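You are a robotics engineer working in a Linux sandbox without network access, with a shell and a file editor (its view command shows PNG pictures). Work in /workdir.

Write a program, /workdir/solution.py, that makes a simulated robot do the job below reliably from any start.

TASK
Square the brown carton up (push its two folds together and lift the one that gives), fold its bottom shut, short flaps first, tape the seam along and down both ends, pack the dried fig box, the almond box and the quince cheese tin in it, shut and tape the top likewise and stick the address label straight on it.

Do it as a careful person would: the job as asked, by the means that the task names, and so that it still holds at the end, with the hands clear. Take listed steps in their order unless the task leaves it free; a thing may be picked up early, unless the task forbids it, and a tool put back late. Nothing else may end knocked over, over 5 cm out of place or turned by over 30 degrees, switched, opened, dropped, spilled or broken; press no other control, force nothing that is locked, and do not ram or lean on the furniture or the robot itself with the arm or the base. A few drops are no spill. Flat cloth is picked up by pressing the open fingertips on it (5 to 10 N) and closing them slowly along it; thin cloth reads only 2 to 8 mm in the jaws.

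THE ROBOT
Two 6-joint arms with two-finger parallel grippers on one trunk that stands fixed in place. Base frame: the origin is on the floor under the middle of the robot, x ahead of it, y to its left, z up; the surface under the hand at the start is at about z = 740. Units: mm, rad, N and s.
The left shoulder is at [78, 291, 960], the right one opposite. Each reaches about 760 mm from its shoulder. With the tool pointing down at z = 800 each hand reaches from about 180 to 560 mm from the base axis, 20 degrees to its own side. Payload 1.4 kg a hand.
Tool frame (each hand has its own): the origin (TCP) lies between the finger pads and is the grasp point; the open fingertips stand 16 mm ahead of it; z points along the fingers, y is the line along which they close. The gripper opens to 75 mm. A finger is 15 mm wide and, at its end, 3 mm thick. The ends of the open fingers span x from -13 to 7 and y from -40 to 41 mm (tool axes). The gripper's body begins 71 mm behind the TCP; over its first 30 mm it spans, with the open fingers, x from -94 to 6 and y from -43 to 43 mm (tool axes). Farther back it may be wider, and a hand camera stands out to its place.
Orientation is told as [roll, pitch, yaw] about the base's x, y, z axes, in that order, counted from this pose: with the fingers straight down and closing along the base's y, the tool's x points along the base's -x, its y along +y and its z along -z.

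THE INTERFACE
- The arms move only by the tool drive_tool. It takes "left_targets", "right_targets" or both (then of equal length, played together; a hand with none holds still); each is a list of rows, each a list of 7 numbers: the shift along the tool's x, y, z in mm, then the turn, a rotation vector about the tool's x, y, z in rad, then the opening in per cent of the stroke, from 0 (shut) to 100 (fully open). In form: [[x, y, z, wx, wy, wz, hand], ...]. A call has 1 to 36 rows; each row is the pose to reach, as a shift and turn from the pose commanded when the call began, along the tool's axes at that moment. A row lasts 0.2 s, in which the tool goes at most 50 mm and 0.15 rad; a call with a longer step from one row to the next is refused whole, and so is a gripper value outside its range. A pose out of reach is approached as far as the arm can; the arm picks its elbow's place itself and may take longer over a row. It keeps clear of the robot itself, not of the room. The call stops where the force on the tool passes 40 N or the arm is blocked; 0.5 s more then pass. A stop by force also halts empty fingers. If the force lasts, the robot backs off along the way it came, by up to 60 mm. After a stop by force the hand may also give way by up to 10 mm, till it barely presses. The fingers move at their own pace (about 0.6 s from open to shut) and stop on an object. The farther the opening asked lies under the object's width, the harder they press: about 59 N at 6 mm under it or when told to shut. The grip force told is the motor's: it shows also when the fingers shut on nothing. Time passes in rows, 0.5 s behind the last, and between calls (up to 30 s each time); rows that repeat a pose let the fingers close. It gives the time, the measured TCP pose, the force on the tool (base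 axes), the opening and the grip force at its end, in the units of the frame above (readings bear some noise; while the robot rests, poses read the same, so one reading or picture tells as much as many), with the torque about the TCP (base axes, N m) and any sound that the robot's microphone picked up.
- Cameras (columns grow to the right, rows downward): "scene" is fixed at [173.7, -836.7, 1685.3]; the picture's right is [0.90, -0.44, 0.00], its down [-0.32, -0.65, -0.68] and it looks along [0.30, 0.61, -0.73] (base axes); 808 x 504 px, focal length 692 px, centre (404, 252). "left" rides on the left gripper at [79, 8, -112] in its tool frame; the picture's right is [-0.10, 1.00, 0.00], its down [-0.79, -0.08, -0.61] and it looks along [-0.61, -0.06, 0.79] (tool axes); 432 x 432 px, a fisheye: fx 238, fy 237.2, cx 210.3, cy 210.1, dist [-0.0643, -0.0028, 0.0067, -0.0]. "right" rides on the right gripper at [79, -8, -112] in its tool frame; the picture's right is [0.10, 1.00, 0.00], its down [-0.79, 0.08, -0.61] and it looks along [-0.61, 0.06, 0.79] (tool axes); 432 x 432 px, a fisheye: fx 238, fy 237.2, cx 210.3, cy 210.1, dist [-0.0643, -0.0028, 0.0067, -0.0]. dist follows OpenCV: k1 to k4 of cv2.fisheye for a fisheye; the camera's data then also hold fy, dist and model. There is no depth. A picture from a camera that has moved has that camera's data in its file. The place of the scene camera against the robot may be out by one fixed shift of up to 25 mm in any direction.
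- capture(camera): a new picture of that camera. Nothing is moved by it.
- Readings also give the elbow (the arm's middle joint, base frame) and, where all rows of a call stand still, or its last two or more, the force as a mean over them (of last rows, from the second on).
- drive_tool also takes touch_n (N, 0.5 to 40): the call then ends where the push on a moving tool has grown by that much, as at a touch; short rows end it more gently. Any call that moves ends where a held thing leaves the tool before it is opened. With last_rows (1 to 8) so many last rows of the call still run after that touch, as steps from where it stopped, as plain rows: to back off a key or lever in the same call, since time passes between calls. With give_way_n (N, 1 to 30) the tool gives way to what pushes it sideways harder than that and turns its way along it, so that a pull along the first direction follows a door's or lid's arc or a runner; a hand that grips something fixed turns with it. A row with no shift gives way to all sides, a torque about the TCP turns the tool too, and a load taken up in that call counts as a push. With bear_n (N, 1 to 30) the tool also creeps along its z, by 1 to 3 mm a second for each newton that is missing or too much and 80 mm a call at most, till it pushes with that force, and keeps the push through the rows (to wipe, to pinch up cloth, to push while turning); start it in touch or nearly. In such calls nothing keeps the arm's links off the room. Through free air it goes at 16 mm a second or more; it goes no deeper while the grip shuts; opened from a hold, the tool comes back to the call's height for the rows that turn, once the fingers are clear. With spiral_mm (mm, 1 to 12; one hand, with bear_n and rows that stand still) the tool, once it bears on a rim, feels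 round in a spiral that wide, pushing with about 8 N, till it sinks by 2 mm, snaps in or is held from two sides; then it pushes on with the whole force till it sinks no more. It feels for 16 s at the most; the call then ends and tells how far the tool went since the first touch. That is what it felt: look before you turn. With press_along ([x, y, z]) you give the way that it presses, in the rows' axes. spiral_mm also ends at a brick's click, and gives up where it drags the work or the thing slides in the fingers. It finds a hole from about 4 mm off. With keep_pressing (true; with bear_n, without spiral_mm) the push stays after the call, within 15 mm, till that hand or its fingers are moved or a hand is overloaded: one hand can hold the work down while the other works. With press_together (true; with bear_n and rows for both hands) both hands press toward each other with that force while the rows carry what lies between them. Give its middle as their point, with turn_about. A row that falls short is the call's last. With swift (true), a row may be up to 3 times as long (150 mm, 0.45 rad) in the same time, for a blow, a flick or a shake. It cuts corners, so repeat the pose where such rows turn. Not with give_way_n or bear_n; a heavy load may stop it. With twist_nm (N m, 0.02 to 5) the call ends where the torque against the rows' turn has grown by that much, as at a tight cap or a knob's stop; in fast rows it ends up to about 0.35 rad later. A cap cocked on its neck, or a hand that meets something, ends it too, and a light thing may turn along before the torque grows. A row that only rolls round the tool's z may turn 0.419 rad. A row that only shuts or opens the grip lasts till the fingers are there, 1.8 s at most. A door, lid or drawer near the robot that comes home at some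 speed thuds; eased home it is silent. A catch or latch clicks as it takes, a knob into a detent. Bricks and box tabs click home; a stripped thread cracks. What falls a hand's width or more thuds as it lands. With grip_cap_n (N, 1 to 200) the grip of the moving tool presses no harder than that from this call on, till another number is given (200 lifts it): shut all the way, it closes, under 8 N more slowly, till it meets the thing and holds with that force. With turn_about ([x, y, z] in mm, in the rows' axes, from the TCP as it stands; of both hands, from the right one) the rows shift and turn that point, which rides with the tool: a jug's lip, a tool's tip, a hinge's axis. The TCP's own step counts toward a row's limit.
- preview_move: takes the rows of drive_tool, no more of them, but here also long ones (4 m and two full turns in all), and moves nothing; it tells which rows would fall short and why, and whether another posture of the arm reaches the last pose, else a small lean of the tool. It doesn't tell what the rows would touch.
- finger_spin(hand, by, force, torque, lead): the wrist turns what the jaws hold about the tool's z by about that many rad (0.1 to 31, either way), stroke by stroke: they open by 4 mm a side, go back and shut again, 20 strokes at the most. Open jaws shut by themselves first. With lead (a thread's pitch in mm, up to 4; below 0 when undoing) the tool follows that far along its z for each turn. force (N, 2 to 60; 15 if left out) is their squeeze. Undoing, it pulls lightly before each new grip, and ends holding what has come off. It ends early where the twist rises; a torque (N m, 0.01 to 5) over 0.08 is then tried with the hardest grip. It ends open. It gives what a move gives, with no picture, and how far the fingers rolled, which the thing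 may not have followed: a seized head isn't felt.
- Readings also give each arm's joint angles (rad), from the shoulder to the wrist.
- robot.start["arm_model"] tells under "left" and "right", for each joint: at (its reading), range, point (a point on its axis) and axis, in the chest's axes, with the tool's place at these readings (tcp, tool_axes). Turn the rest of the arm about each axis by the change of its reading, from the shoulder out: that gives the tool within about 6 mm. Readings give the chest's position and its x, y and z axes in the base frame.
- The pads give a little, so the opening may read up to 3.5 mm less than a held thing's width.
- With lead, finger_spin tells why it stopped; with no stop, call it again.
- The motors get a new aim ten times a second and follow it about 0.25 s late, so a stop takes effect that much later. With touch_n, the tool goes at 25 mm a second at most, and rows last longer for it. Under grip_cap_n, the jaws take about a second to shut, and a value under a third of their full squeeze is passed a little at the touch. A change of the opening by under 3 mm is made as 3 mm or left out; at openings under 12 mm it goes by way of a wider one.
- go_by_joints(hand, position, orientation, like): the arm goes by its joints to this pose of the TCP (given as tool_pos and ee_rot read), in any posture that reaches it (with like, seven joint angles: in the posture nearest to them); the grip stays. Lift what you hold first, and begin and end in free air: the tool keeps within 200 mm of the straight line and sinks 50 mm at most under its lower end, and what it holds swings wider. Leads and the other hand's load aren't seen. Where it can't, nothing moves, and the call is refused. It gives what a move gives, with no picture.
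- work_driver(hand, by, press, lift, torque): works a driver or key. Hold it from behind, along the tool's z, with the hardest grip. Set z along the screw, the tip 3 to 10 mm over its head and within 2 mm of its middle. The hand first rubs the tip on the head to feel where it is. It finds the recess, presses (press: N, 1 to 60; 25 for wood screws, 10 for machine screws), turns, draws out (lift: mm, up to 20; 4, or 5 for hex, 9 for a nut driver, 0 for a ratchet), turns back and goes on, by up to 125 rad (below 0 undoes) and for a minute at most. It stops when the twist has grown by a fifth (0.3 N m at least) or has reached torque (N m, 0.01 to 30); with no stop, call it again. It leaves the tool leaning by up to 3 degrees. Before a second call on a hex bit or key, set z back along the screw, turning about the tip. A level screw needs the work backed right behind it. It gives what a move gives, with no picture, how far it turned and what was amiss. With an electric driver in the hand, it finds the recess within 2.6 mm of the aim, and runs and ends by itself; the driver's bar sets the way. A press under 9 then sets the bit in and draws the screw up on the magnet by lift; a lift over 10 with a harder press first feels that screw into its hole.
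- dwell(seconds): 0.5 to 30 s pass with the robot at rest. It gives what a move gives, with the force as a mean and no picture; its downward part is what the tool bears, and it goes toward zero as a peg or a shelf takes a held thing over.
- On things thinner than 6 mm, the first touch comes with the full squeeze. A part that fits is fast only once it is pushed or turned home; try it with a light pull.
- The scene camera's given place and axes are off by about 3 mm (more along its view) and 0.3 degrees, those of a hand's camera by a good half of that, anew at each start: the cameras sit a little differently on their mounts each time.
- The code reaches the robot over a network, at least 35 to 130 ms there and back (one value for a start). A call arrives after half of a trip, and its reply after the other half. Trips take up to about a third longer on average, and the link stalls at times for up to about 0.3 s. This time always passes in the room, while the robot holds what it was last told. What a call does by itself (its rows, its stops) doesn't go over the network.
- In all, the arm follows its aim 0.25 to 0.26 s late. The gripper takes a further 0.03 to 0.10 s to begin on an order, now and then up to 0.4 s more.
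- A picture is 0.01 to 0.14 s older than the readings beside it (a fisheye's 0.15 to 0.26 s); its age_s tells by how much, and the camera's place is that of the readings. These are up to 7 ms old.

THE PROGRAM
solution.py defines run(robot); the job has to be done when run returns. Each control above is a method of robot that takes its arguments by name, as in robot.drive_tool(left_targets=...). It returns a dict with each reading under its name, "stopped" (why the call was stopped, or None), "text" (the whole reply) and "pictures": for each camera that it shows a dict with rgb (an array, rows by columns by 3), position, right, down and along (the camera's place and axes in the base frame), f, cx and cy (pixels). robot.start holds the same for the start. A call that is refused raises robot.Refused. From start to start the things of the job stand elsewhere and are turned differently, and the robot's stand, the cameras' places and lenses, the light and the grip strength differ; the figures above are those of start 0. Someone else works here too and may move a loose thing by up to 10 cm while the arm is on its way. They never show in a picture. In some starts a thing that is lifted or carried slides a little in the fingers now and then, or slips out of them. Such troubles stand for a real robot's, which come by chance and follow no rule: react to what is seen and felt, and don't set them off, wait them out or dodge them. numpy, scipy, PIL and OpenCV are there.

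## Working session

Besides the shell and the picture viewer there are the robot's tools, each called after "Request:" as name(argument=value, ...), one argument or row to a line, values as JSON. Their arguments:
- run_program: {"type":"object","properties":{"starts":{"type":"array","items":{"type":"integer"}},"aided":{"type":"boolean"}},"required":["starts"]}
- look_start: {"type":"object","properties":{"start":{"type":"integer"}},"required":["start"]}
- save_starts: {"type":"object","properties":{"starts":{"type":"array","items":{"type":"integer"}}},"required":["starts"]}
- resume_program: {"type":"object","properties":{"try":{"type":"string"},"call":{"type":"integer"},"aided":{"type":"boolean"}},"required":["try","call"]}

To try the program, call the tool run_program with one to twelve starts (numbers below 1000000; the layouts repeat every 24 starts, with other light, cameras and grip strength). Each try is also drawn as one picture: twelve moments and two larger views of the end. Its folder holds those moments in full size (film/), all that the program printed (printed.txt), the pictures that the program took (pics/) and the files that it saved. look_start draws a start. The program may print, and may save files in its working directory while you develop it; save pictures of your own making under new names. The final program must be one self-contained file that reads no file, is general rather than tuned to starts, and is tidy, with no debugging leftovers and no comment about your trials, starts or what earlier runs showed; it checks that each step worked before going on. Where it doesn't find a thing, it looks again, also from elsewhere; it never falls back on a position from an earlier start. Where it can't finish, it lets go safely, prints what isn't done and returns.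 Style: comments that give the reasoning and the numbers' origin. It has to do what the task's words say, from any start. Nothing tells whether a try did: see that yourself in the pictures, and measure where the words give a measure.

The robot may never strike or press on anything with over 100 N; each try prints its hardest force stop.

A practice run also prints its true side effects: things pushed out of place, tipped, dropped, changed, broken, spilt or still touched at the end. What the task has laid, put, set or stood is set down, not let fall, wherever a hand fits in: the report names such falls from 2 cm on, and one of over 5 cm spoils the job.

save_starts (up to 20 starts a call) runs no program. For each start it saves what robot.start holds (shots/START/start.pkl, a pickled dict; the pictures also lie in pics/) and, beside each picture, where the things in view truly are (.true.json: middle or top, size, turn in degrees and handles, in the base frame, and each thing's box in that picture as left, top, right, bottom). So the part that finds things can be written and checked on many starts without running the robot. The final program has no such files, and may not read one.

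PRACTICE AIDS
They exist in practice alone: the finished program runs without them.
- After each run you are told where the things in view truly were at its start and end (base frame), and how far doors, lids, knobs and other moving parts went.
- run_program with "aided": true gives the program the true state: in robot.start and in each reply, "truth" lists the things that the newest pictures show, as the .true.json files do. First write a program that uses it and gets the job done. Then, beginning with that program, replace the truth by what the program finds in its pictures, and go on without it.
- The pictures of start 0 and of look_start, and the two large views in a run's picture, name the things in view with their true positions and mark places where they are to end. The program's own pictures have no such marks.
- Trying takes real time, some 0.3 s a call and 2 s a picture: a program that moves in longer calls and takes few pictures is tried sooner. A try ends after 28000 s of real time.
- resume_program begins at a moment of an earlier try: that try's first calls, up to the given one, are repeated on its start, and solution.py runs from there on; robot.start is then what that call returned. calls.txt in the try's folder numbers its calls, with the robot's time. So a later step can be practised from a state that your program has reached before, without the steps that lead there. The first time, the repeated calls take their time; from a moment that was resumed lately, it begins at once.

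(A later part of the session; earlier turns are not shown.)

```bash
cd /workdir && cat src/h_flaps.py src/m_job.py
```

```text
# ---------------------------------------------------------------- folding the flaps

TIP_END = vec(-2, 0, 16)      # middle of the shut fingertips' end face


def spring_back(angle):
    """Where a flap comes to rest after it was bent this far (measured from 50 to 155 degrees)."""
    return max(0.62 * (angle - 10 * DEG), 0)


def flap_hold(c, wall, side, angle=0.0, lean=52 * DEG, off=40, radius=55):
    """A grip on an open flap, 20 mm deep, from a hand that leans along it: upright, it would be out of reach."""
    _, along, out, _ = c.wall(wall)
    edge = c.R[:, 2] * np.cos(angle) - out * np.sin(angle)
    return to(c.on_flap(wall, angle, radius, -BOARD / 2) + along * side * off,
              axes(-edge * np.cos(lean) - along * side * np.sin(lean), along * side))


def grip_flap(rig, hand, way):
    rig.move(hand, way, speed=10)
    rig.move(hand, to(gap=0), hold=4)
    rig.arm[hand].width = BOARD
    rig.check_grip(hand, 'flap')


def leave_flap(rig, hand):
    rig.arm[hand].empty()
    rig.move(hand, to(gap=20), hold=2)
    rig.move(hand, backed(rig.arm[hand].aim, 60), speed=14, hold=1)


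@persistent
def shift_open(rig, place, within=12):
    """Moves the standing carton by one of its long flaps, unless it is within so many mm of the place."""
    def ways(wall, side, lean):
        c, (xy, yaw) = rig.carton, place
        path = [flap_hold(c.moved(c.p[:2] + (xy - c.p[:2]) * t, c.yaw + wrap(yaw - c.yaw) * t), wall, side,
                          c.flaps[UP, wall], lean) for t in np.linspace(0, 1, 5)]
        return [backed(path[0], 60, 45), *path, backed(path[-1], 60)]

    if stands_at(rig.carton, place, within):
        return
    options = lambda hand: [(abs(lean - 52) / 100 + abs(rig.carton.flaps[UP, wall]) / 2, wall, SIDE[hand], lean * DEG)
                            for wall, lean in product(('far', 'near'), (40, 52, 64))]
    plans = {h: rig.choose(h, options(h), ways, list(rig.things.values()), 45, other=False) for h in HANDS}
    hand = max(HANDS, key=lambda h: plans[h][0])
    how = plans[hand][1]
    rig.rest(OTHER[hand])
    rig.arm[hand].spot = NOTHING
    rig.come(hand, ways(*how)[0])
    confirm(rig, hand)
    path = ways(*how)[1:-1]
    grip_flap(rig, hand, path[0])
    # Lifted by 5 mm the wall hardly rubs, and the carton keeps its shape; the soft wrist's lag is then made up for.
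    rig.move(hand, *[to(p + 5 * Z, R) for p, R, *_ in path], speed=12, turn=0.08, hold=1)
    rig.carton = rig.carton.moved(*place)
    rig.move(hand, to(path[-1][0] - rig.miss(hand) * (1, 1, 0)), speed=6, hold=1)
    leave_flap(rig, hand)
    if not stands_at(look(rig, hand), place, 20):
        raise Retry('the carton does not go to its place')


def crease(rig, hand, wall):
    """Folds a flap inward with the fingertips on its edge.

    A push on its face would slide the empty carton away. Pressing down on the edge folds it with a force that the
    table takes, and adds the friction for the 1.2 N inward that get it started.
    """
    long = wall in ('near', 'far')

    def way(angle, lean, pitch, camera, off, lift=0.0, down=0.0, inward=0.0):
        _, along, out, _ = rig.carton.wall(wall)
        lean = min(lean + angle / 5, max(lean, 20 * DEG))
        R = rot(out * pitch) @ axes(-Z * np.cos(lean) - out * np.sin(lean), camera * out)
        return tip_at(rig.carton.on_flap(wall, angle, FLAP) + along * off + lift * Z, R, TIP_END, 0, -down * Z - inward * out)

    # The tips' end face holds best on the edge when the hand leans outward a little.
    first = rig.carton.flaps[UP, wall]
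    options = [(abs(lean - 14) / 120 + abs(pitch) / 150 + abs(off) / 1500, lean * DEG, pitch * DEG, camera, off)
               for lean, pitch, camera, off in product(range(-26, 27, 5), range(-24, 25, 6), (1, -1),
                                                       (0, -35, 35, -70, 70) if long else (0, -25, 25))]
    # Forces measured on a long flap; a short one needs 0.8 of them.
    down = lambda a: (1.0 if long else 0.8) * np.interp(a / DEG, [0, 35, 60, 90], [9, 9, 7.5, 4.5])
    inward = lambda a: np.interp(a / DEG, [0, 15, 60, 90], [0, 1.2, 0.5, 0])
    rest = spring_back(SQUARE)
    plan = lambda *o: ([way(first, *o, lift=12), way(rest, *o, lift=22)]
                       + [way(a, *o, down=down(a)) for a in np.linspace(first, SQUARE, 4)])
    giving = [(UP, w) for w in WALLS if w == wall or rig.carton.flaps[UP, w] > 30 * DEG]
    rig.rest(OTHER[hand])
    rig.arm[hand].spot = TIP_END
    how = rig.choose(hand, options, plan, rig.room(giving), 0)[1]
    rig.come(hand, way(first, *how, lift=12))
    first = confirm(rig, hand).flaps[UP, wall]
    rig.touched.add(wall)
    rig.move(hand, way(first, *how, lift=8), way(first, *how, lift=4), speed=5, hold=1)
    rig.settle(hand)
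    rig.move(hand, way(first, *how, lift=0))
    arc = np.linspace(first, SQUARE, max(int((SQUARE - first) / (7 * DEG)), 6) + 2)
    for part in np.split(arc, (1, 3, 5, 7)):
        rig.move(hand, *[way(a, *how, down=down(a), inward=inward(a)) for a in part], speed=6, hold=1)
        # Too low, the tips have missed the edge; too high, the flap is stuck and they drag the carton along.
        if abs(rig.miss(hand)[2]) > 13:
            raise Retry(f'the {wall} flap does not fold')
    rig.move(hand, way(80 * DEG, *how, down=2), way((SQUARE + rest) / 2, *how, lift=3), way(rest, *how, lift=8),
             way(rest, *how, lift=22), speed=10, hold=1)
    rig.carton = rig.carton.bent(wall, rest)
    look(rig, hand)


def overbend(rig, hand, wall):
    """Bends a creased short flap on to 150 degrees, so that it comes to rest level and the long ones pass over it.

    One finger pushes it down while the other stands outside the wall; shutting them then leaves the carton in place.
    """
    def way(height, inside, gap, lean, off, down=0.0):
        middle, along, out, _ = rig.carton.wall(wall)
        R = axes(-Z * np.cos(lean) + along * np.sin(lean), -along)
        return tip_at(middle + Z * (CREASE[wall] + height) + along * off - out * (inside - gap / 2), R, TIP, gap, -down * Z)

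    options = [(abs(lean - 4) / 100, lean * DEG, off) for lean, off in product(range(0, 21, 4), range(-40, -9, 5))]
    plan = lambda *o: [way(62, 38, 52, *o), way(-35, 38, 52, *o, 3)]
    rig.rest(OTHER[hand])
    rig.arm[hand].spot = TIP
    how = rig.choose(hand, options, plan, rig.room([(UP, wall), wall]), 52, room=10)[1]
    rig.come(hand, way(62, 38, 52, *how))
    # The push sets in where the finger meets the flap.
    meets = 38 / np.tan(np.clip(confirm(rig, hand).flaps[UP, wall], 35 * DEG, SQUARE))
    rig.touched.add(wall)
    rig.move(hand, way(meets + 5, 38, 52, *how), way(meets - 12, 38, 52, *how, 5), way(-15, 38, 52, *how, 5.5),
             way(-35, 38, 42, *how, 3), speed=7, hold=1)
    rig.move(hand, *[way(-35, gap - 2, gap, *how, 2) for gap in np.linspace(42, 20, 5)[1:]], hold=3)
    rig.wait(20)              # held for so long, the crease springs back by some 10 degrees less
    rig.move(hand, way(-33, 28, 34, *how, 2), way(-20, 34, 44, *how, 1), way(25, 34, 44, *how), speed=10, hold=1)
    rig.carton = rig.carton.bent(wall, SQUARE)
    look(rig, hand)


@persistent
def fold_short(rig, wall, place):
    """Each hand folds the short flap on its own side."""
    shift_open(rig, place, 15)
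    if rig.carton.flaps[UP, wall] < 41 * DEG:
        crease(rig, wall, wall)
    if 41 * DEG < rig.carton.flaps[UP, wall] < 82 * DEG:
        overbend(rig, wall, wall)
    if rig.carton.flaps[UP, wall] < 82 * DEG:
        raise Retry(f'the {wall} flap does not stay down')
    rig.carton = rig.carton.bent(wall, min(rig.carton.flaps[UP, wall], 95 * DEG))       # it creeps back to that


def bend_long(rig, wall):
    """Bends a long flap down in a grip at its end. The push downward keeps the light carton from tipping."""
    def way(angle, side, lean, off, last, down=0.0):
        p, R, *_ = flap_hold(rig.carton, wall, side, angle, lean, off, 60)
        return to(p, R, None, -down * Z)

    first = rig.carton.flaps[UP, wall]
    plan = lambda *o: ([backed(way(first, *o), 55), backed(way(spring_back(o[-1]), *o), 60)]
                       + [way(a, *o, 8) for a in np.linspace(first, o[-1], 5)])
    options = lambda hand: [((85 - last) / 40 + abs(lean - 60) / 200, SIDE[hand], lean * DEG, off, last * DEG)
                            for lean, off, last in product(range(45, 81, 5), (70, 85), range(65, 86, 5))]
    boxes = rig.room([(UP, w) for w in (wall, 'left', 'right')])
    for hand in HANDS:
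        rig.arm[hand].spot = NOTHING
    plans = {h: rig.choose(h, options(h), plan, boxes, 10, room=3, other=False) for h in HANDS}
    hand = max(HANDS, key=lambda h: plans[h][0] + plans[h][1][-1])
    how = plans[hand][1]
    rig.rest(OTHER[hand])
    rig.come(hand, backed(way(first, *how), 55, 40))
    first = confirm(rig, hand).flaps[UP, wall]
    rig.touched.add(wall)
    grip_flap(rig, hand, way(first, *how))
    rig.move(hand, *[way(a, *how, 8) for a in np.linspace(first, how[-1], 10)], speed=8, turn=0.06, hold=1)
    rig.wait(15)
    rest = spring_back(how[-1])
    rig.move(hand, *[way(a, *how, down) for a, down in zip(np.linspace(how[-1], rest, 4), (6, 4, 2, 0))], speed=8)
    rig.carton = rig.carton.bent(wall, rest)
    leave_flap(rig, hand)
    look(rig, hand)


@persistent
def fold_long(rig, wall, place):
    """Creases a long flap so that it rests leaning inward. Behind the far one no fingertip reaches its edge."""
    if wall == 'near':
        shift_open(rig, place, 30)
        crease(rig, 'right', wall)
    else:
        shift_open(rig, place, 8)       # this grip and the taping after it are at the ends of the wrists' ranges
        bend_long(rig, wall)
    if rig.carton.flaps[UP, wall] < (40 if wall == 'near' else 30) * DEG:
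        raise Retry(f'the {wall} flap does not stay folded')


def seam(c):
    """Middle of the lid, and as rows the directions along the seam (leftward), across it (to the robot), and up."""
    along = level(c.yaw + np.pi / 2)
    return c.p + Z * LID, np.array([along, np.cross(Z, along), Z])


def hold_shut(rig):
    """The open left hand comes down on both long flaps and stays, leaning away from where the tape begins."""
    spot = vec(6, 0, 16)

    def way(at, lean, twist, height, gap=None, down=0.0, share=0.0):
        """share: 1 is midway between the flaps' edges as they stand, 0 on the seam."""
        c, (middle, (along, across, _)) = rig.carton, seam(rig.carton)
        off = share * FLAP / 2 * (np.sin(c.flaps[UP, 'far']) - np.sin(c.flaps[UP, 'near']))
        R = Rz(twist) @ axes(-Z * np.cos(lean) - along * np.sin(lean), along)
        return tip_at(middle + along * at + across * off + Z * height, R, spot, gap, -down * Z)

    options = [(abs(at - 50) / 200 + abs(lean - 30) / 40 + twist / 60, at, lean * DEG, twist * DEG)
               for at, lean, twist in product((35, 50, 65, 80), (26, 30, 33, 36), (0, 8, 16, 24))]
    rig.arm['left'].spot = spot
    how = rig.choose('left', options, lambda *o: [way(*o, 70), way(*o, 0, down=14)], list(rig.things.values()), 72, other=False)[1]
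    rig.come('left', way(*how, 70, 72, share=1))
    c = confirm(rig, 'left')
    rig.touched.add('lid')
    if min(c.flaps[UP, 'near'], c.flaps[UP, 'far']) < 70 * DEG:
        rig.move('left', way(*how, 62, share=1), way(*how, 46, share=1), speed=8)
        rig.move('left', way(*how, 34, down=6, share=0.5), way(*how, 20, 60, 11), way(*how, 8, 40, 13), speed=4)
    else:
        rig.move('left', way(*how, 25, 40), way(*how, 2), speed=8)
    rig.move('left', way(*how, 0, down=14), speed=4, hold=2)
    if abs(rig.miss('left')[2] + 4) > 9:      # the reading runs 0.3 mm a newton ahead of the tips
        raise Retry('the long flaps do not go down')
    rig.carton = rig.carton.bent('near', SQUARE).bent('far', SQUARE)


# ---------------------------------------------------------------- the job

# The carton's places (x, y and yaw), chosen for the arms' reach.
BOTTOM = vec(452, -94), 5 * DEG
LEFT_PACKS = vec(425, 20), -14 * DEG
TOP = vec(461, -110), 4.5 * DEG

STEPS = [('find the things', survey),
         ('square the carton up', open_carton),
         ('fold its bottom shut', fold_flaps, BOTTOM),
         ('tape the bottom', seal, BOTTOM),
         ('turn the carton over', turn_over),
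         ('pack the fig box', pack, 'fig', LEFT_PACKS),
         ('pack the almond box', pack, 'almond', LEFT_PACKS),
         ('pack the tin', pack, 'tin', TOP),
         ('fold the top shut', fold_flaps, TOP),
         ('tape the top', seal, TOP),
         ('stick the label on', stick_label)]


@persistent
def clear_hands(rig):
    """Sets down what the hands still hold, and takes them away from the work."""
    for hand in HANDS:
        put_back(rig, hand)
        rig.arm[hand].empty()
    rig.rest(*HANDS)


def attempt(rig, step, *args):
    """Whether a step worked. If not, it says why and frees the hands."""
    try:
        step(rig, *args)
        return True
    except (GiveUp, rig.robot.Refused) as trouble:
        print(f'Stopped: {trouble}.')
    for hand in HANDS:
        with suppress(GiveUp, rig.robot.Refused):
            rig.back_off(hand)
    return False


def run(robot):
    cv2.setNumThreads(1)
    rig, undone = Rig(robot), []
    for what, step, *args in STEPS:
        if undone or not attempt(rig, step, *args):
            undone.append(what)
    if undone:
        attempt(rig, clear_hands)
    if 'gun' in rig.homes and not attempt(rig, return_gun):
        undone.append('put the tape gun back')
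    if not attempt(rig, clear_hands):
        undone.append('clear the hands')
    print('Not done: ' + '; '.join(undone) if undone else 'The parcel is packed, taped and labelled.')
```

```bash
cd /workdir && sed -n 160,192p src/b_rig.py; cat src/c_model.py src/f_look.py src/j_turn.py src/k_pack.py
```

```text
            for h in ways:
                a, b = last[h], goal[h]
                rows[h] += [(a[0] + (b[0] - a[0]) * t, a[1] @ rot(spin[h] * t), b[2], a[3] + (b[3] - a[3]) * t)
                            for t in np.arange(1, n + 1) / n]
            last = goal
        return rows

    def go(self, left=None, right=None, speed=25, turn=0.1, hold=0):
        """Straight moves through the waypoints; speed (mm) and turn (rad) are per row."""
        ways = {h: w for h, w in zip(HANDS, (left, right)) if w is not None}
        rows = self.steps(ways, speed, turn)
        self.play({h: r + r[-1:] * hold for h, r in rows.items()})

    def move(self, hand, *ways, **options):
        self.go(**{hand: list(ways)}, **options)

    def shift(self, hand, by, **options):
        self.move(hand, to(self.arm[hand].aim[0] + by), **options)

    def commands(self, rows):
        """For each row: the pose to send, the joints' sense, and its number. A step that the lead makes too long is split."""
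        plan = {h: [] for h in rows}
        state = {h: (self.arm[h].joints(*self.arm[h].aim), self.arm[h].sense, ik(h, *self.arm[h].sent)[0])
                 for h in rows}
        for i in range(min(35, *map(len, rows.values()))):
            new, parts = {}, 1
            for h, (before, sense, sent) in state.items():
                q = self.arm[h].joints(*rows[h][i][:2])
                sense = np.clip(sense + (q - before) / (0.15 * DEG), -1, 1)
                new[h] = q, sense, q + self.arm[h].lead(q, sense, rows[h][i][3])
                (p0, R0), (p1, R1) = fk(h, sent), fk(h, new[h][2])
                parts = max(parts, int(np.ceil(max(norm(p1 - p0) / 47, norm(rotvec(R0.T @ R1)) / 0.125))))
            for h in rows:


# ---------------------------------------------------------------- the carton

# Measured in the pictures: length and width, the board, the flaps, and their creases' heights from the middle.
LONG, SHORT, BOARD, FLAP = 210.0, 150.0, 3.6, 75.0
CREASE = {'near': 55.5, 'left': 52.0, 'far': 55.5, 'right': 52.0}
WALLS = tuple(CREASE)
UP, LOW = 1, -1               # the two ends
SQUARE, FLAT = np.pi / 2, 2 * DEG
LID = 55.5 + BOARD / 2        # from the middle to the outside of the shut long flaps
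RIM = 55.5 + FLAP             # from the middle to the edge of the open long flaps


class Carton:
    """Twelve boards. Its axes are the base's when it stands with its long side to the robot; p is its middle.

    skew is the angle at which the far wall has risen over the near one; flaps count inward from open.
    """

    def __init__(self, p, R, skew=SQUARE, flaps=None, taped=()):
        self.p, self.R, self.skew, self.taped = np.array(p, float), R, skew, taped
        self.flaps = dict(flaps or {(e, w): 0.0 for e in (UP, LOW) for w in WALLS})

    def but(self, **change):
        return Carton(**{**self.__dict__, **change})

    def moved(self, xy, yaw):
        """The same carton elsewhere on the table."""
        return self.but(p=vec(*xy, self.p[2]), R=Rz(yaw - self.yaw) @ self.R)

    def raised(self, skew):
        """The lying carton at another skew, with the wall on the table staying where it is."""
        return self.but(skew=skew, p=self.p + self.wall('near')[0] - self.but(skew=skew).wall('near')[0])

    @property
    def yaw(self):
        return heading(self.R[:, 1]) - np.pi / 2

    def levelled(self):
        """The same carton resting truly on the table, as it does whatever a picture makes it seem."""
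        up = self.R[:, abs(self.R[2]).argmax()]
        c = self.but(R=rot(np.cross(up * np.sign(up[2]), Z)) @ self.R)
        return c.but(p=c.p + Z * (TABLE - min(box.corners()[:, 2].min() for box in c.boxes())))

    def place(self, x, y, z):
        return self.p + self.R @ vec(x, y, z)

    def wall(self, name):
        """Middle, direction along it (leftward or away), outward normal and length of a wall."""
        rise = vec(np.sin(self.skew), -np.cos(self.skew), 0)
        sign = 1 if name in ('far', 'left') else -1
        if name in ('near', 'far'):
            middle, along, out, length = rise * SHORT / 2, Y, X, LONG
        else:
            middle, along, out, length = Y * LONG / 2, rise, np.cross(Z, rise), SHORT
        return self.p + self.R @ (middle + out * BOARD / 2) * sign, self.R @ along, self.R @ out * sign, length

    def on_flap(self, name, angle, radius, lift=0.0, end=UP):
        """A point at this radius from the crease, `lift` off the flap's outer face, with the flap at this angle."""
        middle, _, out, _ = self.wall(name)
        up, c, s = self.R[:, 2] * end, np.cos(angle), np.sin(angle)
        return middle + up * CREASE[name] + (up * c - out * s) * radius + (out * c + up * s) * (lift + BOARD / 2)

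    def panels(self):
        """The boards as boxes: first axis away from the carton's middle, second along the wall."""
        boxes = {}
        for name in WALLS:
            middle, along, out, length = self.wall(name)
            boxes[name] = Box(middle, np.column_stack([self.R[:, 2], along, out]), (2 * CREASE[name], length, BOARD))
            for end in (UP, LOW):
                up, c, s = self.R[:, 2] * end, np.cos(self.flaps[end, name]), np.sin(self.flaps[end, name])
                R = np.column_stack([up * c - out * s, along, out * c + up * s])
                width = FLAP + BOARD * (end in self.taped)       # tape hides the gap between shut flaps
                boxes[end, name] = Box(middle + up * CREASE[name] + R[:, 0] * width / 2, R, (width, length - 6, BOARD))
        return boxes

    def boxes(self, without=()):
        return [box for name, box in self.panels().items() if name not in without]

    def bent(self, name, angle):
        return self.but(flaps={**self.flaps, (UP, name): angle})

    def sealed(self):
        return self.but(flaps={**self.flaps, **{(UP, wall): SQUARE for wall in WALLS}}, taped=tuple({UP, *self.taped}))

    def sprung(self):
        """Long flaps that were pressed flat come to rest at 53 degrees."""
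        return self.bent('near', 53 * DEG).bent('far', 53 * DEG).but(taped=tuple(set(self.taped) - {UP}))


def standing(xy, yaw, shut_below):
    """A square carton with its upper end open, on its shut bottom or on the edges of its open flaps."""
    flaps = {(e, w): SQUARE * (e == LOW and shut_below) for e in (UP, LOW) for w in WALLS}
    return Carton(vec(*xy, TABLE + (LID if shut_below else RIM)), Rz(yaw), SQUARE, flaps, (LOW,) * shut_below)


# ---------------------------------------------------------------- looking

# Postures that see the table's middle with each joint at widely different angles, which tells their errors apart.
# The last one looks at the arm's own side.
SURVEY = np.array([[0.81, 0.85, 0.87, 1.3, 1.89, 0.57], [0.05, -0.24, 2.65, 0.05, 0.96, 1.11],
                   [0.08, 0.9, 1.1, 1.32, 0.95, 1.65], [0.13, 0.53, 1.26, 1.32, 0.96, -1.5],
                   [1.04, 0.29, 2.01, 0.54, 2.02, -1.7], [1.14, 0.45, 1.91, 1.12, 2.49, -0.48],
                   [-0.15, 0.0, 1.75, 1.0, 1.5, 0.0]])
OWNER = {'fig': 'left', 'almond': 'left', 'label': 'left', 'leaflet': 'right', 'tin': 'right', 'gun': 'right'}


def snap(rig, hand, of_held=False):
    """A picture from where the hand is. What the hands hold is masked out, unless the picture is of that."""
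    arm, data = rig.arm[hand], rig.robot.capture(camera=hand)['pictures'][hand]
    R = camera_axes(data) @ arm.fixing[1].T
    reading = ik(hand, data['position'] - R @ arm.fixing[0], R)[0] - PLAY * arm.sense
    balls = [(*arm_balls(h, rig.posture(h), rig.opening(h), None if of_held else rig.arm[h].held), rig.arm[h].shift) for h in HANDS]
    return Picture(data, arm, reading, (np.vstack([c + shift for c, _, shift in balls]), np.concatenate([r for _, r, _ in balls])))


def aim_camera(rig, hand, target, side, distance):
    """Points a hand's camera at the target, from as near to this side and distance as the arm allows."""
    # The fingers fill the lower half of the picture, so the target is put 20 degrees above its middle.
    arm, sight = rig.arm[hand], vec(-np.sin(18 * DEG), 0, np.cos(18 * DEG))
    wish = axes(-unit(side), Z + 0.3 * unit(mount(hand) - target) * vec(1, 1, 0))
    gap = arm.gap if arm.width else OPEN

    def plan(a, b, roll, scale):
        ray = wish @ rot(vec(a, b, 0)) @ Rz(roll)
        R = ray @ axes(sight, X).T
        return [to(target - ray[:, 2] * distance * scale - R @ arm.fixing[0], R, gap)]

    options = [(np.hypot(a, b) / 120 + abs(roll) / 900 + abs(scale - 1), a * DEG, b * DEG, roll * DEG, scale)
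               for a, b, roll, scale in product(range(-45, 46, 15), range(-45, 46, 15), range(-180, 180, 45), (1, 0.8, 1.2))]
    rig.travel(hand, *plan(*rig.choose(hand, options, plan, rig.room(), gap, room=25)[1]))
    rig.wait(0.5)


def view(rig, hand, *target):
    aim_camera(rig, hand, *target)
    return snap(rig, hand)


def survey(rig):
    """Calibrates the arms and finds everything. Till then the hands keep above 90 mm and away from the back."""
    rig.things = {'low': Box((600, 0, TABLE), np.eye(3), (900, 1400, 180)), 'back': Box((900, 0, 800), np.eye(3), (520, 1400, 460))}
    rig.travel('left', to(*fk('left', SURVEY[-1])))
    for aside in (0, 0.2, -0.2):
        pictures = []
        for hand in ('right', 'left'):
            for q in SURVEY:
                rig.travel(hand, to(*rig.arm[hand].pose(q + vec(aside, 0, 0, 0, 0, 0)), OPEN))
                rig.wait(0.5)
                pictures.append(snap(rig, hand))
            rig.arm[hand].wood = np.median([picture.table_colour() for picture in pictures[-len(SURVEY):]], 0)
        rig.carton = calibrate_on_carton(rig.arm, pictures)
        for hand in HANDS:
            rig.arm[hand].aim = rig.at(hand)
        if rig.carton:
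            break
    else:
        raise GiveUp('the flat carton was not found')
    rig.table = table_top(pictures)
    found = {name: locate([picture for picture in pictures if picture.hand == OWNER[name]], name) for name in KINDS}
    for name in KINDS:
        found[name] = found[name] or locate([picture for picture in pictures if picture.hand != OWNER[name]], name)
        if not found[name] and name != 'leaflet':
            found[name] = search(rig, OWNER[name], name, vec(480, 300 * SIDE[OWNER[name]], TABLE))
    found['leaflet'] = found['leaflet'] or rig.things['back']
    rig.things = found


def search(rig, hand, name, near):
    """Looks for a thing from above this place, then over the rest of the table."""
    side = SIDE[hand]
    for target in (near, vec(400, 400 * side, TABLE), vec(620, 300 * side, TABLE), vec(480, 0, TABLE)):
        thing = locate([view(rig, hand, target, vec(-0.3, 0, 1), 290)], name)
        if thing:
            return thing
    raise GiveUp(f'the {name} was not found')


def find(rig, hand, name):
    """Finds a thing anew from where the hand is. The step begins again if it no longer lies as planned for."""
    last = rig.things[name]
    thing = locate([snap(rig, hand)], name, last)
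    if not thing:
        way = to(*rig.arm[hand].aim, rig.arm[hand].gap)
        thing = search(rig, hand, name, last.p)
    else:
        way = None
    turn = 0 if name == 'tin' else wrap(thing.yaw - last.yaw, 2 * np.pi if name == 'gun' else np.pi)
    rig.things[name] = thing.at(thing.p, last.yaw + turn)
    if norm(thing.p - last.p) > 20 or abs(turn) > 12 * DEG:
        raise Retry(f'the {name} keeps being moved')
    if way:
        rig.come(hand, way)
    return rig.things[name]


def look(rig, hand):
    """Finds the carton anew. A flap that is seen face on does not show its angle, so bent flaps take two views.

    A lid that was pressed shut is either held by tape or has sprung open again; the first view, from an end, tells.
    """
    c, sightings, flaps = rig.carton, [], sorted(rig.touched - {'lid'})
    states = [c.sealed(), c.sprung()] if 'lid' in rig.touched else [c]
    for side in (vec(-0.45, 0.8 * SIDE[hand], 0.75), vec(-0.7, 0.1 * SIDE[hand], 1), vec(0, SIDE[hand], 0.7)):
        picture = view(rig, hand, c.p + 20 * Z, side, 360)
        fits = [fit for fit in (carton_in(picture, k, flaps) for k in states) if fit]
        fit = max(fits, key=lambda fit: fit.share) if fits else astray(picture, c)
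        if fit:
            rig.carton = fit.carton
            sightings.append((picture, fit.carton.but(flaps=c.flaps)))
        if len(sightings) > bool(flaps):
            break
    if not sightings:
        raise GiveUp('the carton was not found again')
    for wall in flaps:
        rig.carton = rig.carton.bent(wall, swing(sightings, wall))
    for picture, k in sightings[::-1] if flaps else ():
        rig.carton = refit(picture, k.but(flaps=rig.carton.flaps)).carton
    rig.touched = set()
    return rig.carton


def astray(picture, c):
    """The carton in a picture if it has been pushed far off or has tipped over a long side, or None."""
    spread = [6, 6, 2, 0.012, 0.012, 0.04]
    turned = [c.but(R=c.R @ Ry(turn)).levelled() for turn in (0, SQUARE, -SQUARE, np.pi)]
    fit = max((search_carton(picture, k, 200, 0.7, 12, spread) for k in turned), key=lambda fit: fit.score)
    return fit if fit.matched > 60 and fit.share > 0.65 else None


def confirm(rig, hand):
    """The last look before a touch, from where the hand is: its camera then errs as its fingertips do.

    The step begins again if the carton no longer stands as planned for.
    """
    before, way = rig.carton, to(*rig.arm[hand].aim, rig.arm[hand].gap)
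    fit = carton_near(snap(rig, hand), before)
    c = rig.carton = fit.carton if fit else look(rig, hand)
    if norm(c.p - before.p) > 20 or norm(rotvec(c.R @ before.R.T)) > 8 * DEG:
        raise Retry('the carton keeps being moved')
    if not fit:
        rig.come(hand, way)
    return c


# ---------------------------------------------------------------- turning the carton over

def tumble(rig):
    """Tips the carton a quarter turn away from the robot, pinched between the fingertips on its short walls.

    The pinched spot lies on the line from the lower far edge through the centre of gravity, so that the carton hangs
    by it with this edge down. The edge slides while the carton is raised and lowered, and sticks while it goes over
    the top; the hands roll along with it.
    """
    force, rise, fall = 5.5, -10 * DEG, 26 * DEG

    def pinched():
        """The spot, and its distance and angle from that edge. The shut flaps put the weight 11 mm off the middle."""
        c = rig.carton
        forward, corners = level(c.yaw), np.vstack([box.corners() for box in c.boxes()])
        edge = c.p + forward * ((corners - c.p) @ forward).max() + Z * (TABLE - c.p[2])
        arm = 1.42 * (c.place(0, 0, -11) - edge)
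        return edge + arm, norm(arm), np.arctan2(arm @ forward, arm[2])

    def state(y, turned):
        """The middle between the fingertips and the carton's yaw when it has turned this far."""
        (centre, radius, first), start = pinched(), rig.carton.yaw
        share = min(turned / (rise - first), 1)
        swing = radius * (np.sin(np.clip(first + turned, rise, fall)) - np.sin(rise))
        p = centre + (vec(400, y, 0) - centre) * share + X * swing
        return vec(p[0], p[1], TABLE + radius * np.cos(first + turned)), start * (1 - share)

    def way(hand, how, turned, off=0.0, push=0.0, bear=0.0):
        y, lean, roll = how
        p, turn = state(y, turned)
        out = level(turn + np.pi / 2) * SIDE[hand]
        # The tips only grip on an upright face while the fingers point less than 17 degrees downward.
        R = axes(level(turn) * np.sin(lean) - out * np.cos(lean) - Z * 0.17, -Z) @ Rz(SIDE[hand] * (roll - turned))
        return tip_at(p + out * (END + 2 + off), R, TIP_END, 0, Z * bear - out * push)

    def best(hand, y):
        rig.arm[hand].spot = TIP_END
        options = [(lean / 200 + abs(roll - 45) / 400, (y, lean * DEG, roll * DEG))
                   for lean, roll in product(range(0, 46, 5), range(0, 91, 15))]
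        plan = lambda o: [way(hand, o, a, 0, force) for a in angles[::2]] + [way(hand, o, a, 30) for a in angles[::12]]
        return rig.choose(hand, options, plan, list(rig.things.values()), 0, room=15, other=False)

    # It goes over the top straight ahead of the robot, or as much to the right as keeps the left hand off the feeder.
    angles = np.linspace(0, SQUARE, 13)
    y = max((-15, -40, -65), key=lambda y: min(best(hand, y)[0] for hand in HANDS) + y / 500)
    how = {hand: best(hand, y)[1][0] for hand in HANDS}
    both = lambda angles, *a: {h: [way(h, how[h], angle, *a) for angle in angles] for h in HANDS}
    for hand in HANDS:
        rig.come(hand, way(hand, how[hand], 0, 30))
    confirm(rig, 'right')
    rig.go(**both([0], 8), speed=10)
    rig.go(**both([0], -2), speed=3)
    rig.go(**both([0], -3, force), hold=1)
    for part, bear in zip(np.split(angles[1:], 4), (1.0, 0.3, 0.0, 0.5)):
        rig.go(**both(part, -3, force, bear), speed=9, turn=0.07, hold=1)
    rig.go(**both([SQUARE], -3, force, -0.5), hold=1)
    rig.go(**both([SQUARE], 0))
    rig.go(**both([SQUARE], 30), speed=8, hold=1)
    c, turn = rig.carton, Ry(SQUARE) @ Rz(-rig.carton.yaw)
    rig.carton = c.but(p=state(y, SQUARE)[0] + turn @ (c.p - pinched()[0]), R=turn @ c.R)
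    look(rig, 'right')


@persistent
def turn_over(rig):
    """Stands the carton on its taped end."""
    for _ in range(4):
        if rig.carton.R[2, 2] > -0.7:
            tumble(rig)
    c = rig.carton
    if c.R[2, 2] > -0.7:
        raise GiveUp('the carton does not turn over')
    rig.carton = standing(c.p[:2], c.yaw, True).but(skew=np.pi - c.skew)


# ---------------------------------------------------------------- the goods

# Where each is set down: across and along the carton, and the hand's tilt, which keeps it off the far wall. The tin
# stays 50 mm from the end, under the short flap's sweep. For the near ones the hand just fits in, with its outer
# finger at the near wall and the wrist's motor at the far flap's edge.
PLACES = {'fig': (37, -18, 20 * DEG), 'almond': (-20, -46, 2.5 * DEG), 'tin': (-20, 29, 2.5 * DEG)}
# Hand and camera are 203 mm long and only fit in, with 9 mm to spare, when leaning and this far off the middle.
PITCH, OFF_MIDDLE = 18 * DEG, 31


def packing_grip(name):
    return grip_on(GOODS[name], PITCH, 0 if name == 'tin' else OFF_MIDDLE + PLACES[name][1] * SIDE[OWNER[name]])


@persistent
def pack(rig, name, place):
    """Sets one of the goods on the carton's floor, with the carton at this place."""
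    hand, size, (across, along, tilt) = OWNER[name], GOODS[name], PLACES[name]
    arm, grip = rig.arm[hand], packing_grip(name)

    def way(height, gap=None):
        c = rig.carton
        # Above the rim, where the arm is at its longest, the hand leans toward the robot.
        R = c.R @ Ry(-np.interp(height, [45, 130], [tilt, 8 * DEG])) @ Rz(-SIDE[hand] * SQUARE)
        low = size[1] / 2 * abs(np.sin(tilt)) + size[2] / 2 * np.cos(tilt)
        p = c.place(np.interp(height, [45, 130], [across, 5]), along, 2 * BOARD - LID + low + height)
        return to(p + R @ arm.grip[0], R @ arm.grip[1], gap)

    if not stands_at(rig.carton, place, 20):
        put_back(rig, hand)
        shift_open(rig, place)
    if not arm.holding:
        set_aside(rig, name, rig.carton.boxes())
        rig.things[name], = rig.choose(hand, [(0, t) for t in both_ends(rig.things[name])], lambda t: down_to(t, grip),
                                       rig.room([name]), OPEN, other=False)[1]
        take(rig, hand, name, grip)
    rig.come(hand, way(200))
    measure_grip(rig, hand)
    confirm(rig, hand)
    rig.move(hand, way(175), way(130), way(85), speed=12)
    rig.move(hand, way(45), speed=8, hold=1)
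    rig.settle(hand)
    rig.check_grip(hand, name)
    rig.move(hand, way(4 if across > 0 else 7), speed=7, hold=1)
    way_out = [way(45), way(130), way(175)]
    arm.empty()
    rig.move(hand, to(gap=size[1] + 7), hold=3)
    del rig.things[name]
    rig.move(hand, *way_out, speed=12, hold=1)
    look(rig, hand)
```

```bash
cd /workdir && cat src/i_tape.py src/l_label.py
```

```text
# ---------------------------------------------------------------- the tape gun

# The gun's frame, measured in the pictures: origin in the roll's hub, x to its front, z up as it lies on its side.
ROLLER, ROLLER_RADIUS = vec(107, -63.5, 0), 12.5
HANDLE_Y, HANDLE_WIDTH = -27.5, 22.0
ROLL = joined(ring(55.1, 25, 90), ring(38.6, 25, 90))
GUN_BALLS = np.array([(28 * np.cos(a), 28 * np.sin(a), 0, 30) for a in np.arange(7) * 2 * np.pi / 7]
                     + [(x, HANDLE_Y, 0, 17) for x in (-70, -100, -125, -150, -175)]
                     + [(x, -52, z, 15) for x in (55, 80, 105) for z in (-14, 14)])


def gun_grip(along, lean, camera):
    """The hand's pose in that frame, across the handle; camera is 1 toward the gun's front and -1 toward its rear."""
    return vec(along, HANDLE_Y, -6), axes(vec(np.sin(lean), 0, -np.cos(lean)), camera * X)


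# The wrist only rolls far enough for taping with its camera toward the gun's front, and only reaches a gun that
# points away from the robot with the camera toward its rear. So the gun is parked crosswise and taken anew there.
WORK = gun_grip(-80, -12 * DEG, 1)


def carrying_grip(rig, *places):
    """The grip nearest to the gun's weight that reaches it at these places."""
    options = [((-95 - along) / 100 + lean / 150, gun_grip(along, lean * DEG, -1))
               for along, lean in product((-95, -110, -125), (0, 8, 16, 24, 32, 40))] + [(0.2, WORK)]
    plan = lambda grip: [way for place in places for way in down_to(place, grip)]
    return rig.choose('right', options, plan, rig.room(['gun']), 50, room=5, other=False)[1][0]


@persistent
def park_gun(rig):
    """Lays the gun at the table's right end."""
    put_back(rig, 'right')
    gun, others = rig.things['gun'], rig.room(['gun'])
    grip, options = carrying_grip(rig, gun), []
    for x, y, turn in product(range(360, 561, 25), range(-660, -449, 25), (70, 85, 100)):
        yaw = heading(vec(x, y, 0) - mount('right')) + turn * DEG
        place = gun.at(vec(x, y, KINDS['gun'].height) - Rz(yaw) @ vec(-90, HANDLE_Y, 0), yaw)
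        points = outline([place])
        # It leaves the tin room beside the work zone; only its roll has to be on the table.
        options.append((crowding(points, [WORK_ZONE], 130) + crowding(points, others, 30) + overhang(rig, place.p[None], 80), place))
    place, = rig.choose('right', options, lambda t: down_to(t, grip) + down_to(t, WORK), others, 50, room=5, other=False)[1]
    take(rig, 'right', 'gun', grip)
    put(rig, 'right', place)


@persistent
def return_gun(rig):
    put_back(rig, 'right')
    home = rig.homes['gun']
    take(rig, 'right', 'gun', carrying_grip(rig, rig.things['gun'], home))
    put(rig, 'right', home)
    find(rig, 'right', 'gun')


def fetch_gun(rig, grip):
    """Takes the gun for taping, and anew if it has slid more than 15 mm along its handle."""
    arm = rig.arm['right']
    if arm.holding and norm(arm.grip[0] - grip[0]) > 15:
        put_back(rig, 'right')
    if not arm.holding:
        if rig.choose('right', [(0,)], lambda: down_to(rig.things['gun'], grip), rig.room(['gun']), 50, 5, False)[0] < 0.3:
            park_gun(rig)
        take(rig, 'right', 'gun', grip)


END, TAIL = LONG / 2 + BOARD, 55      # from the middle to the outside of an end wall; the roller's way down it


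def roller_at(c, grip, place, tilt, push=NOTHING, turn=NOTHING):
    """The roller's middle at this place (along, across, above) from the lid's middle; tilt leans the handle ahead."""
    middle, S = seam(c)
    front = -Z * np.cos(tilt) - S[0] * np.sin(tilt)
    G = rot(turn) @ np.column_stack([front, np.cross(S[1], front), S[1]])
    return to(middle + place @ S + G @ (grip[0] - ROLLER), G @ grip[1], None, push @ S)


def hold_beside(rig, path):
    """The shut left hand presses on the near long flap, out of the way of the right arm along this path."""
    middle, (along, across, _) = seam(rig.carton)

    def way(at, back, aside, roll, height=0.0, down=0.0):
        return tip_at(middle + along * at + across * 58 + Z * height, rot(vec(aside, back, 0)) @ Rz(roll) @ DOWN,
                      TIP_END, 0, -down * Z)

    # The tips grip on the lid at leans of up to 32 degrees.
    options = [(np.hypot(back, aside) / 300 + abs(at) / 1000, at, back * DEG, aside * DEG, roll * DEG)
               for at, back, aside, roll in product((-30, -10, 5, 20, 40), range(-28, 1, 7), range(-30, -5, 6), (-150, *range(-45, 61, 15)))
               if np.hypot(back, aside) < 33]
    rig.arm['left'].spot = TIP_END
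    how = rig.choose('left', options, lambda *o: [way(*o, 25), way(*o, -2, 12)], [], 0, room=22, other=path)[1]
    rig.come('left', way(*how, 25))
    rig.move('left', way(*how, 0), speed=6)
    rig.move('left', way(*how, -2, 12), hold=1)


def lift_left(rig):
    """The left hand lets go of the lid and waits high up, above the right arm's way."""
    rig.move('left', to(push=NOTHING), to(rig.arm['left'].aim[0] + 35 * Z), speed=10)
    rig.travel('left', HIGH)


class Roller:
    """Drives the gun's roller over the carton, and corrects the soft arm in the directions in which it is free."""

    def __init__(self, rig):
        self.rig, self.arm = rig, rig.arm['right']
        self.shift, self.turn, self.last = np.zeros(3), np.zeros(3), None

    def ways(self, *stages, wall=False):
        """A stage is (along, above, tilt, push along, push up). Tape only sticks while the roller lies within 5
        degrees of flat on the card, so on the walls it follows the carton's skew."""
        turn = self.turn + Z * (self.rig.carton.skew - SQUARE) * wall
        return [roller_at(self.rig.carton, self.arm.grip, vec(t, 0, z) + self.shift, tilt, vec(ahead, 0, up), turn)
                for t, z, tilt, ahead, up in stages]

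    def roll(self, free, *stages, speed=5):
        """Returns where the roller got to."""
        rig, wall, self.last = self.rig, not free[0], stages[-1]
        rig.move('right', *self.ways(*stages, wall=wall), speed=speed, turn=0.06, hold=1)
        rig.check_grip('right', 'gun')
        middle, S = seam(rig.carton)
        place = S @ (rig.point('right', self.arm.spot) - middle)
        self.shift = np.clip(self.shift - 0.8 * (place - vec(stages[-1][0], 0, stages[-1][1])) * free, -12, 12)
        self.turn = np.clip(0.3 * self.turn - 0.7 * (rotvec(rig.at('right')[1] @ self.arm.aim[1].T)), -0.08, 0.08)
        return place


def left_wall(tilt):
    """The stages that bound the roller's way over the left edge and down the wall."""
    r = ROLLER_RADIUS
    return [(END - 14, r, tilt, 1, -5), (END + r + 5, 0, tilt, 0, 0), (END + r - 8, -TAIL, tilt, -4.5, 0),
            (END + r + 18, -TAIL, tilt, 0, 0)]


def lay_tape(rig, roller):
    """Rolls the tape up the right wall, along the seam and down the left wall."""
    r, roll, on_wall, on_lid, on_edge = ROLLER_RADIUS, roller.roll, (0, 1, 1), (1, 1, 0), (0, 1, 0)
    roll(on_wall, (-END - r - 12, -TAIL, 0, 0, 0), speed=10)
    roll(on_wall, (-END - r - 4, -TAIL, 0, 0, 0))
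    # The tape takes hold from 3.5 N on. Under a push the readings put the roller 4 mm and 1 mm a newton too far.
    pressed = (-END - r + 9, -TAIL, 0, 5.5, 0)
    roll(on_wall, (-END - r + 2, -TAIL, 0, 0, 0), pressed, pressed, (-END - r + 9, -30, 0, 5.5, 0.7))
    roll(on_wall, (-END - r + 8, -12, 0, 4.5, 0.7))
    # It creeps over the edge with little push, or it would jump ahead by 12 mm for each newton.
    corner = roll(on_wall, (-END - r + 6, -4, 0, 2, 0.7))[0]
    for k in range(8):
        place = roll(on_edge, (corner + 4 * k, min(3 + 4 * k, r + 2), 0, 1.8, 0.3))
        if place[0] > corner + r + 3:
            break
    roller.shift[2] = 0
    roll(on_lid, (place[0] + 3, r, 0, 1.3, -2.5))
    for t in (35, 55, 80):
        roll(on_lid, (t - END, r, 0, 1, -6))
    lift_left(rig)            # 55 mm of tape hold the flaps
    # The more the gun is tilted at the left wall, the lower the right arm passes under the left, and the nearer the stand.
    steep, = rig.choose('right', [((85 - tilt) / 40, tilt * DEG) for tilt in range(70, 86, 3)],
                        lambda tilt: roller.ways(*left_wall(tilt), wall=True), list(rig.things.values()), HANDLE_WIDTH, 9, False)[1]
    for t, share, down in ((0, 0.2, 6), (35, 0.45, 6), (65, 0.7, 5.5), (END - 14, 1, 5)):
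        roll(on_lid, (t, r, share * steep, 1, -down))
    hold_beside(rig, roller.ways(*left_wall(steep), wall=True))
    height = roll(on_lid, (END - 8, r, steep, 1, -2))[2]
    for k in range(8):
        if roll(on_edge, (END - 2 + 5 * k, height - min(2 * k, 8), steep, 1, -1.5))[2] < height - 12:
            break
    for z, push in ((-8, 0.5), (-22, 1.5), (-30, 4), (-TAIL, 4.5)):
        roll(on_wall, (END + r - 3 - push, z, steep, -push, -0.3))


def tear_off(rig, roller):
    """Takes the gun off, wherever it has got to, so that the tape runs over the blade. 100 mm of free tape tear there."""
    rig.check_grip('right', 'gun')
    t, z, tilt = roller.last[:3]
    if t > END:
        roller.roll(NOTHING, (END + ROLLER_RADIUS + 12, z, tilt, 0, 0))
        stages = [(END + ROLLER_RADIUS + out, max(up, z + 10), 35 * DEG) for out, up in ((15, -TAIL), (50, -10), (60, 40), (60, 70))]
    else:
        stages = [(t - 25, z + 30, tilt), (max(t - 80, -END - 55), z + 80, tilt / 2)]
    if t > 0:
        lift_left(rig)
    for stage in stages:
        roller.roll(NOTHING, (*stage, 0, 0), speed=12)


def taping_grip(rig):
    """The grip that leaves the arm most room on the roller's way, and its share of the margins.

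    At the left wall the arm is nearly straight, and each degree that the gun is turned takes 8 mm of its reach.
    A hand that leans toward the gun's front gains reach there, and loses it at the right wall.
    """
    r, arm = ROLLER_RADIUS, rig.arm['right']
    stages = [(-END - r - 40, -TAIL, 0, 0, 0), (-END - r + 9, -TAIL, 0, 5.5, 0), *left_wall(78 * DEG)[1:]]

    def plan(grip):
        carry(rig, 'right', 'gun', grip)
        return [roller_at(rig.carton, grip, vec(t, 0, z), tilt, vec(ahead, 0, up), Z * turn)
                for t, z, tilt, ahead, up in stages for turn in (0, rig.carton.skew - SQUARE - 2 * DEG)]

    options = [(abs(lean + 8) / 50, gun_grip(-80, lean * DEG, 1)) for lean in range(-14, 7, 2)]
    rig.arm['right'] = copy(arm)          # a stand-in that takes each grip in turn
    best = rig.choose('right', options, plan, list(rig.things.values()), HANDLE_WIDTH, room=10, other=False)
    rig.arm['right'] = arm
    return best


@persistent
def tape(rig, place):
    if taping_grip(rig)[0] < 0.6:
        put_back(rig, 'right')
        (shift_open if rig.carton.flaps[UP, 'far'] < 70 * DEG else slide)(rig, place, 10)
    fetch_gun(rig, *taping_grip(rig)[1])
    rig.travel('right', *Roller(rig).ways((-END - ROLLER_RADIUS - 45, -TAIL, 0, 0, 0)))
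    hold_shut(rig)
    rig.come('right', *Roller(rig).ways((-END - ROLLER_RADIUS - 30, -TAIL, 0, 0, 0)))
    measure_grip(rig, 'right')
    if norm(rig.arm['right'].grip[0] - WORK[0]) > 15:
        raise Retry('the gun slides in the hand')
    roller = Roller(rig)
    try:
        lay_tape(rig, roller)
    finally:
        tear_off(rig, roller)


@persistent
def lay_down(rig, hand):
    put_back(rig, hand)


@persistent
def taped(rig):
    """Whether tape lies on both flaps all along the seam and 35 mm down each end.

    Its log(red / blue) exceeds that of the card beside it by 0.5 to 2, but from one side glare may wash it out.
    """
    if UP not in look(rig, 'right').taped:
        return False
    spots = [(t, 0) for t in range(-90, 91, 10)] + [(end * END, -z) for end in (-1, 1) for z in range(15, 36, 5)]
    covered = np.zeros((2, len(spots)), bool)
    for hand, end in (('right', -1), ('left', 1), ('left', 0)):
        if not covered.all():
            middle, S = seam(rig.carton)
            rig.rest(OTHER[hand])
            picture = view(rig, hand, middle + S[0] * end * 80, vec(end, 1 - abs(end), 0.9) @ S, 260)
            middle, S = seam(refit(picture, rig.carton).carton)
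            points = middle + np.array(spots) @ S[::2]
            orange = cv2.GaussianBlur(picture.redness + picture.yellowness, (0, 0), 1.2)
            at = lambda off: orange[picture.pixels(picture.project(points + off * S[1]))]
            facing = np.array([z == 0 or t * end > 0 for t, z in spots]) & picture.shows(points)
            covered |= [facing & (at(off) > (at(52) + at(-52)) / 2 + 0.25) for off in (-8, 8)]
    return covered.all()


def fold_flaps(rig, place):
    for wall in ('right', 'left'):
        fold_short(rig, wall, place)
    for wall in ('far', 'near'):
        fold_long(rig, wall, place)


def seal(rig, place):
    """Tapes the seam, with a second strip over the first where that has not held all the way."""
    for _ in range(4):
        tape(rig, place)
        lay_down(rig, 'right')
        if taped(rig):
            return
    raise GiveUp('the tape does not stick')


# ---------------------------------------------------------------- the label

LABEL_PINCH = vec(-40, 0, 0)      # in its frame: 17 mm into the 23 mm that stand out over the feeder
LAYING_DIP = 14 * DEG             # with its own droop, the label's far end then comes down first


def on_label(pose, dip, swing, camera, back=0.0, above=0.0, gap=None):
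    """The fingers lie over and under the label's near end; pose is its middle and the way to its far end."""
    z = Rz(pose[1] + swing) @ vec(np.cos(dip), 0, -np.sin(dip))
    return tip_at(pose[0] + Rz(pose[1]) @ LABEL_PINCH - level(pose[1] + swing) * back + Z * above,
                  axes(z, camera * np.cross(Z, z)), TIP, gap)


def label_place(c):
    """On the far flap, as the leaflet shows, with its long side along the seam and 8 mm from the edge."""
    middle, (along, across, _) = seam(c)
    return middle - across * 31, heading(-along)


def laying(pose, height, swing, camera):
    """The hand comes down in an arc about the label's far end, 97 mm ahead, which touches from a height of 45 mm on."""
    return on_label(pose, LAYING_DIP, swing, camera, np.sqrt(97 ** 2 - min(height, 45) ** 2) - 97, height)


def dab(c, at, height, gap=None, down=0.0):
    """The right fingertips on the label, this far along it, leaning away from the left hand."""
    along = seam(c)[1][0]
    return tip_at(label_place(c)[0] + along * at + Z * height, axes(-Z + 0.45 * along, along), TIP, gap, -down * Z)


def label_in(picture, p, R, spread):
    """The label's middle and heading in a picture, if it lies about so."""
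    fits = [fit_thing(picture, 'label', p + R @ vec(a, b, 0), R, spread, 6) for a, b in product((0, -12, 12), repeat=2)]
    fit = max(fits, key=lambda fit: fit.score)
    return (fit.pose[0], heading(fit.pose[1][:, 0])) if fit.matched > 20 and fit.share > 0.6 else None


def peel_label(rig):
    """Takes the label by its free end and peels it off the feeder, upward and back."""
    arm = rig.arm['left']
    rig.rest('right')
    aim_camera(rig, 'left', rig.things['label'].p, vec(-0.4, 0, 1), 200)
    label = find(rig, 'left', 'label')
    pose, place = (label.p, label.yaw), label_place(rig.carton)
    options = [(abs(dip - 15) / 100 + abs(swing) / 100, dip * DEG, swing * DEG, camera)
               for dip, swing, camera in product(range(5, 41, 5), range(-30, 31, 10), (1, -1))]
    plan = lambda dip, *o: [on_label(pose, dip, *o, 45), on_label(pose, dip, *o), on_label(pose, dip, *o, 30, 50),
                            laying(place, 80, *o), laying(place, 25, *o)]
    arm.spot = TIP
    how = rig.choose('left', options, plan, rig.room(['label']), 30)[1]
    rig.come('left', on_label(pose, *how, 45, 0, 30))
    rig.move('left', on_label(pose, *how), speed=8, hold=1)
    rig.move('left', to(gap=0), hold=4)
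    arm.holding, arm.grip, arm.width = 'peeled label', how[1:], LABEL[2]
    arm.held = np.array([(0, 0, z, 40) for z in (40, 85)])
    rig.move('left', on_label(pose, *how, 5, 20), speed=5, hold=1)
    rig.move('left', on_label(pose, *how, 30, 50), on_label(pose, *how, 50, 100), speed=8, hold=1)


@persistent
def lay_label(rig):
    """The left hand lays the label down, and lets go once the right has pressed its far half on."""
    arm = rig.arm['left']
    if not arm.holding:
        peel_label(rig)
    how = arm.grip
    rig.come('left', laying(label_place(rig.carton), 80, *how))
    # Seen by the same camera as the carton, the label shows how far to the side and how askew the hand has it.
    aim_camera(rig, 'right', label_place(rig.carton)[0] + Z * 40, Z - 0.7 * seam(rig.carton)[1][0], 240)
    c = confirm(rig, 'right')
    (middle, yaw), across, pointing = label_place(c), seam(c)[1][1], heading(rig.at('left')[1][:, 2]) - how[0]
    hanging = Rz(pointing) @ Ry(LAYING_DIP + 10 * DEG)
    expected = rig.point('left') - hanging @ LABEL_PINCH
    seen = label_in(snap(rig, 'right', True), expected, hanging, (6, 6, 6, 0.1, 0.1, 0.1))
    if not seen:
        arm.empty()
        raise Retry('the label is not in the hand')
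    pose = middle - across * ((seen[0] - expected) @ across), yaw - wrap(seen[1] - pointing)
    rig.move('left', *[laying(pose, height, *how) for height in (65, 50, 38, 26, 14)], speed=6, hold=1)
    arm.held = None
    rig.arm['right'].spot = TIP
    rig.come('right', dab(c, -35, 30, 45))
    rig.move('right', dab(c, -35, 0), dab(c, -35, -2, down=8), speed=6, hold=1)
    arm.empty()
    rig.move('left', to(gap=10), hold=3)
    rig.move('left', on_label(pose, LAYING_DIP, *how, 25, 17), on_label(pose, LAYING_DIP, *how, 45, 50), speed=6, hold=1)
    rig.move('right', dab(c, -35, 0), dab(c, -35, 30), speed=10)


@persistent
def press_label(rig):
    """Presses the label on from its far end to its near end, and checks that it lies straight."""
    c = rig.carton
    rig.rest('left')
    rig.arm['right'].spot = TIP
    rig.come('right', dab(c, -50, 30, 45))
    for at in (-50, -15, 5, 25, 48):
        rig.move('right', dab(c, at, 12), dab(c, at, 0), dab(c, at, -2, down=8), speed=6, hold=1)
        rig.move('right', dab(c, at, 0), dab(c, at, 12), speed=6)
    rig.shift('right', 30 * Z)
    picture = view(rig, 'right', label_place(c)[0], vec(-0.3, -0.6, 1), 240)
    middle, yaw = label_place(refit(picture, c).carton)
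    seen = label_in(picture, middle, Rz(yaw), (8, 8, 1.5, 0.01, 0.01, 0.1))
    if not seen or abs(wrap(seen[1] - yaw)) > 5 * DEG:
        raise GiveUp('the label lies askew' if seen else 'the label is not on the carton')


def stick_label(rig):
    lay_label(rig)
    press_label(rig)
```

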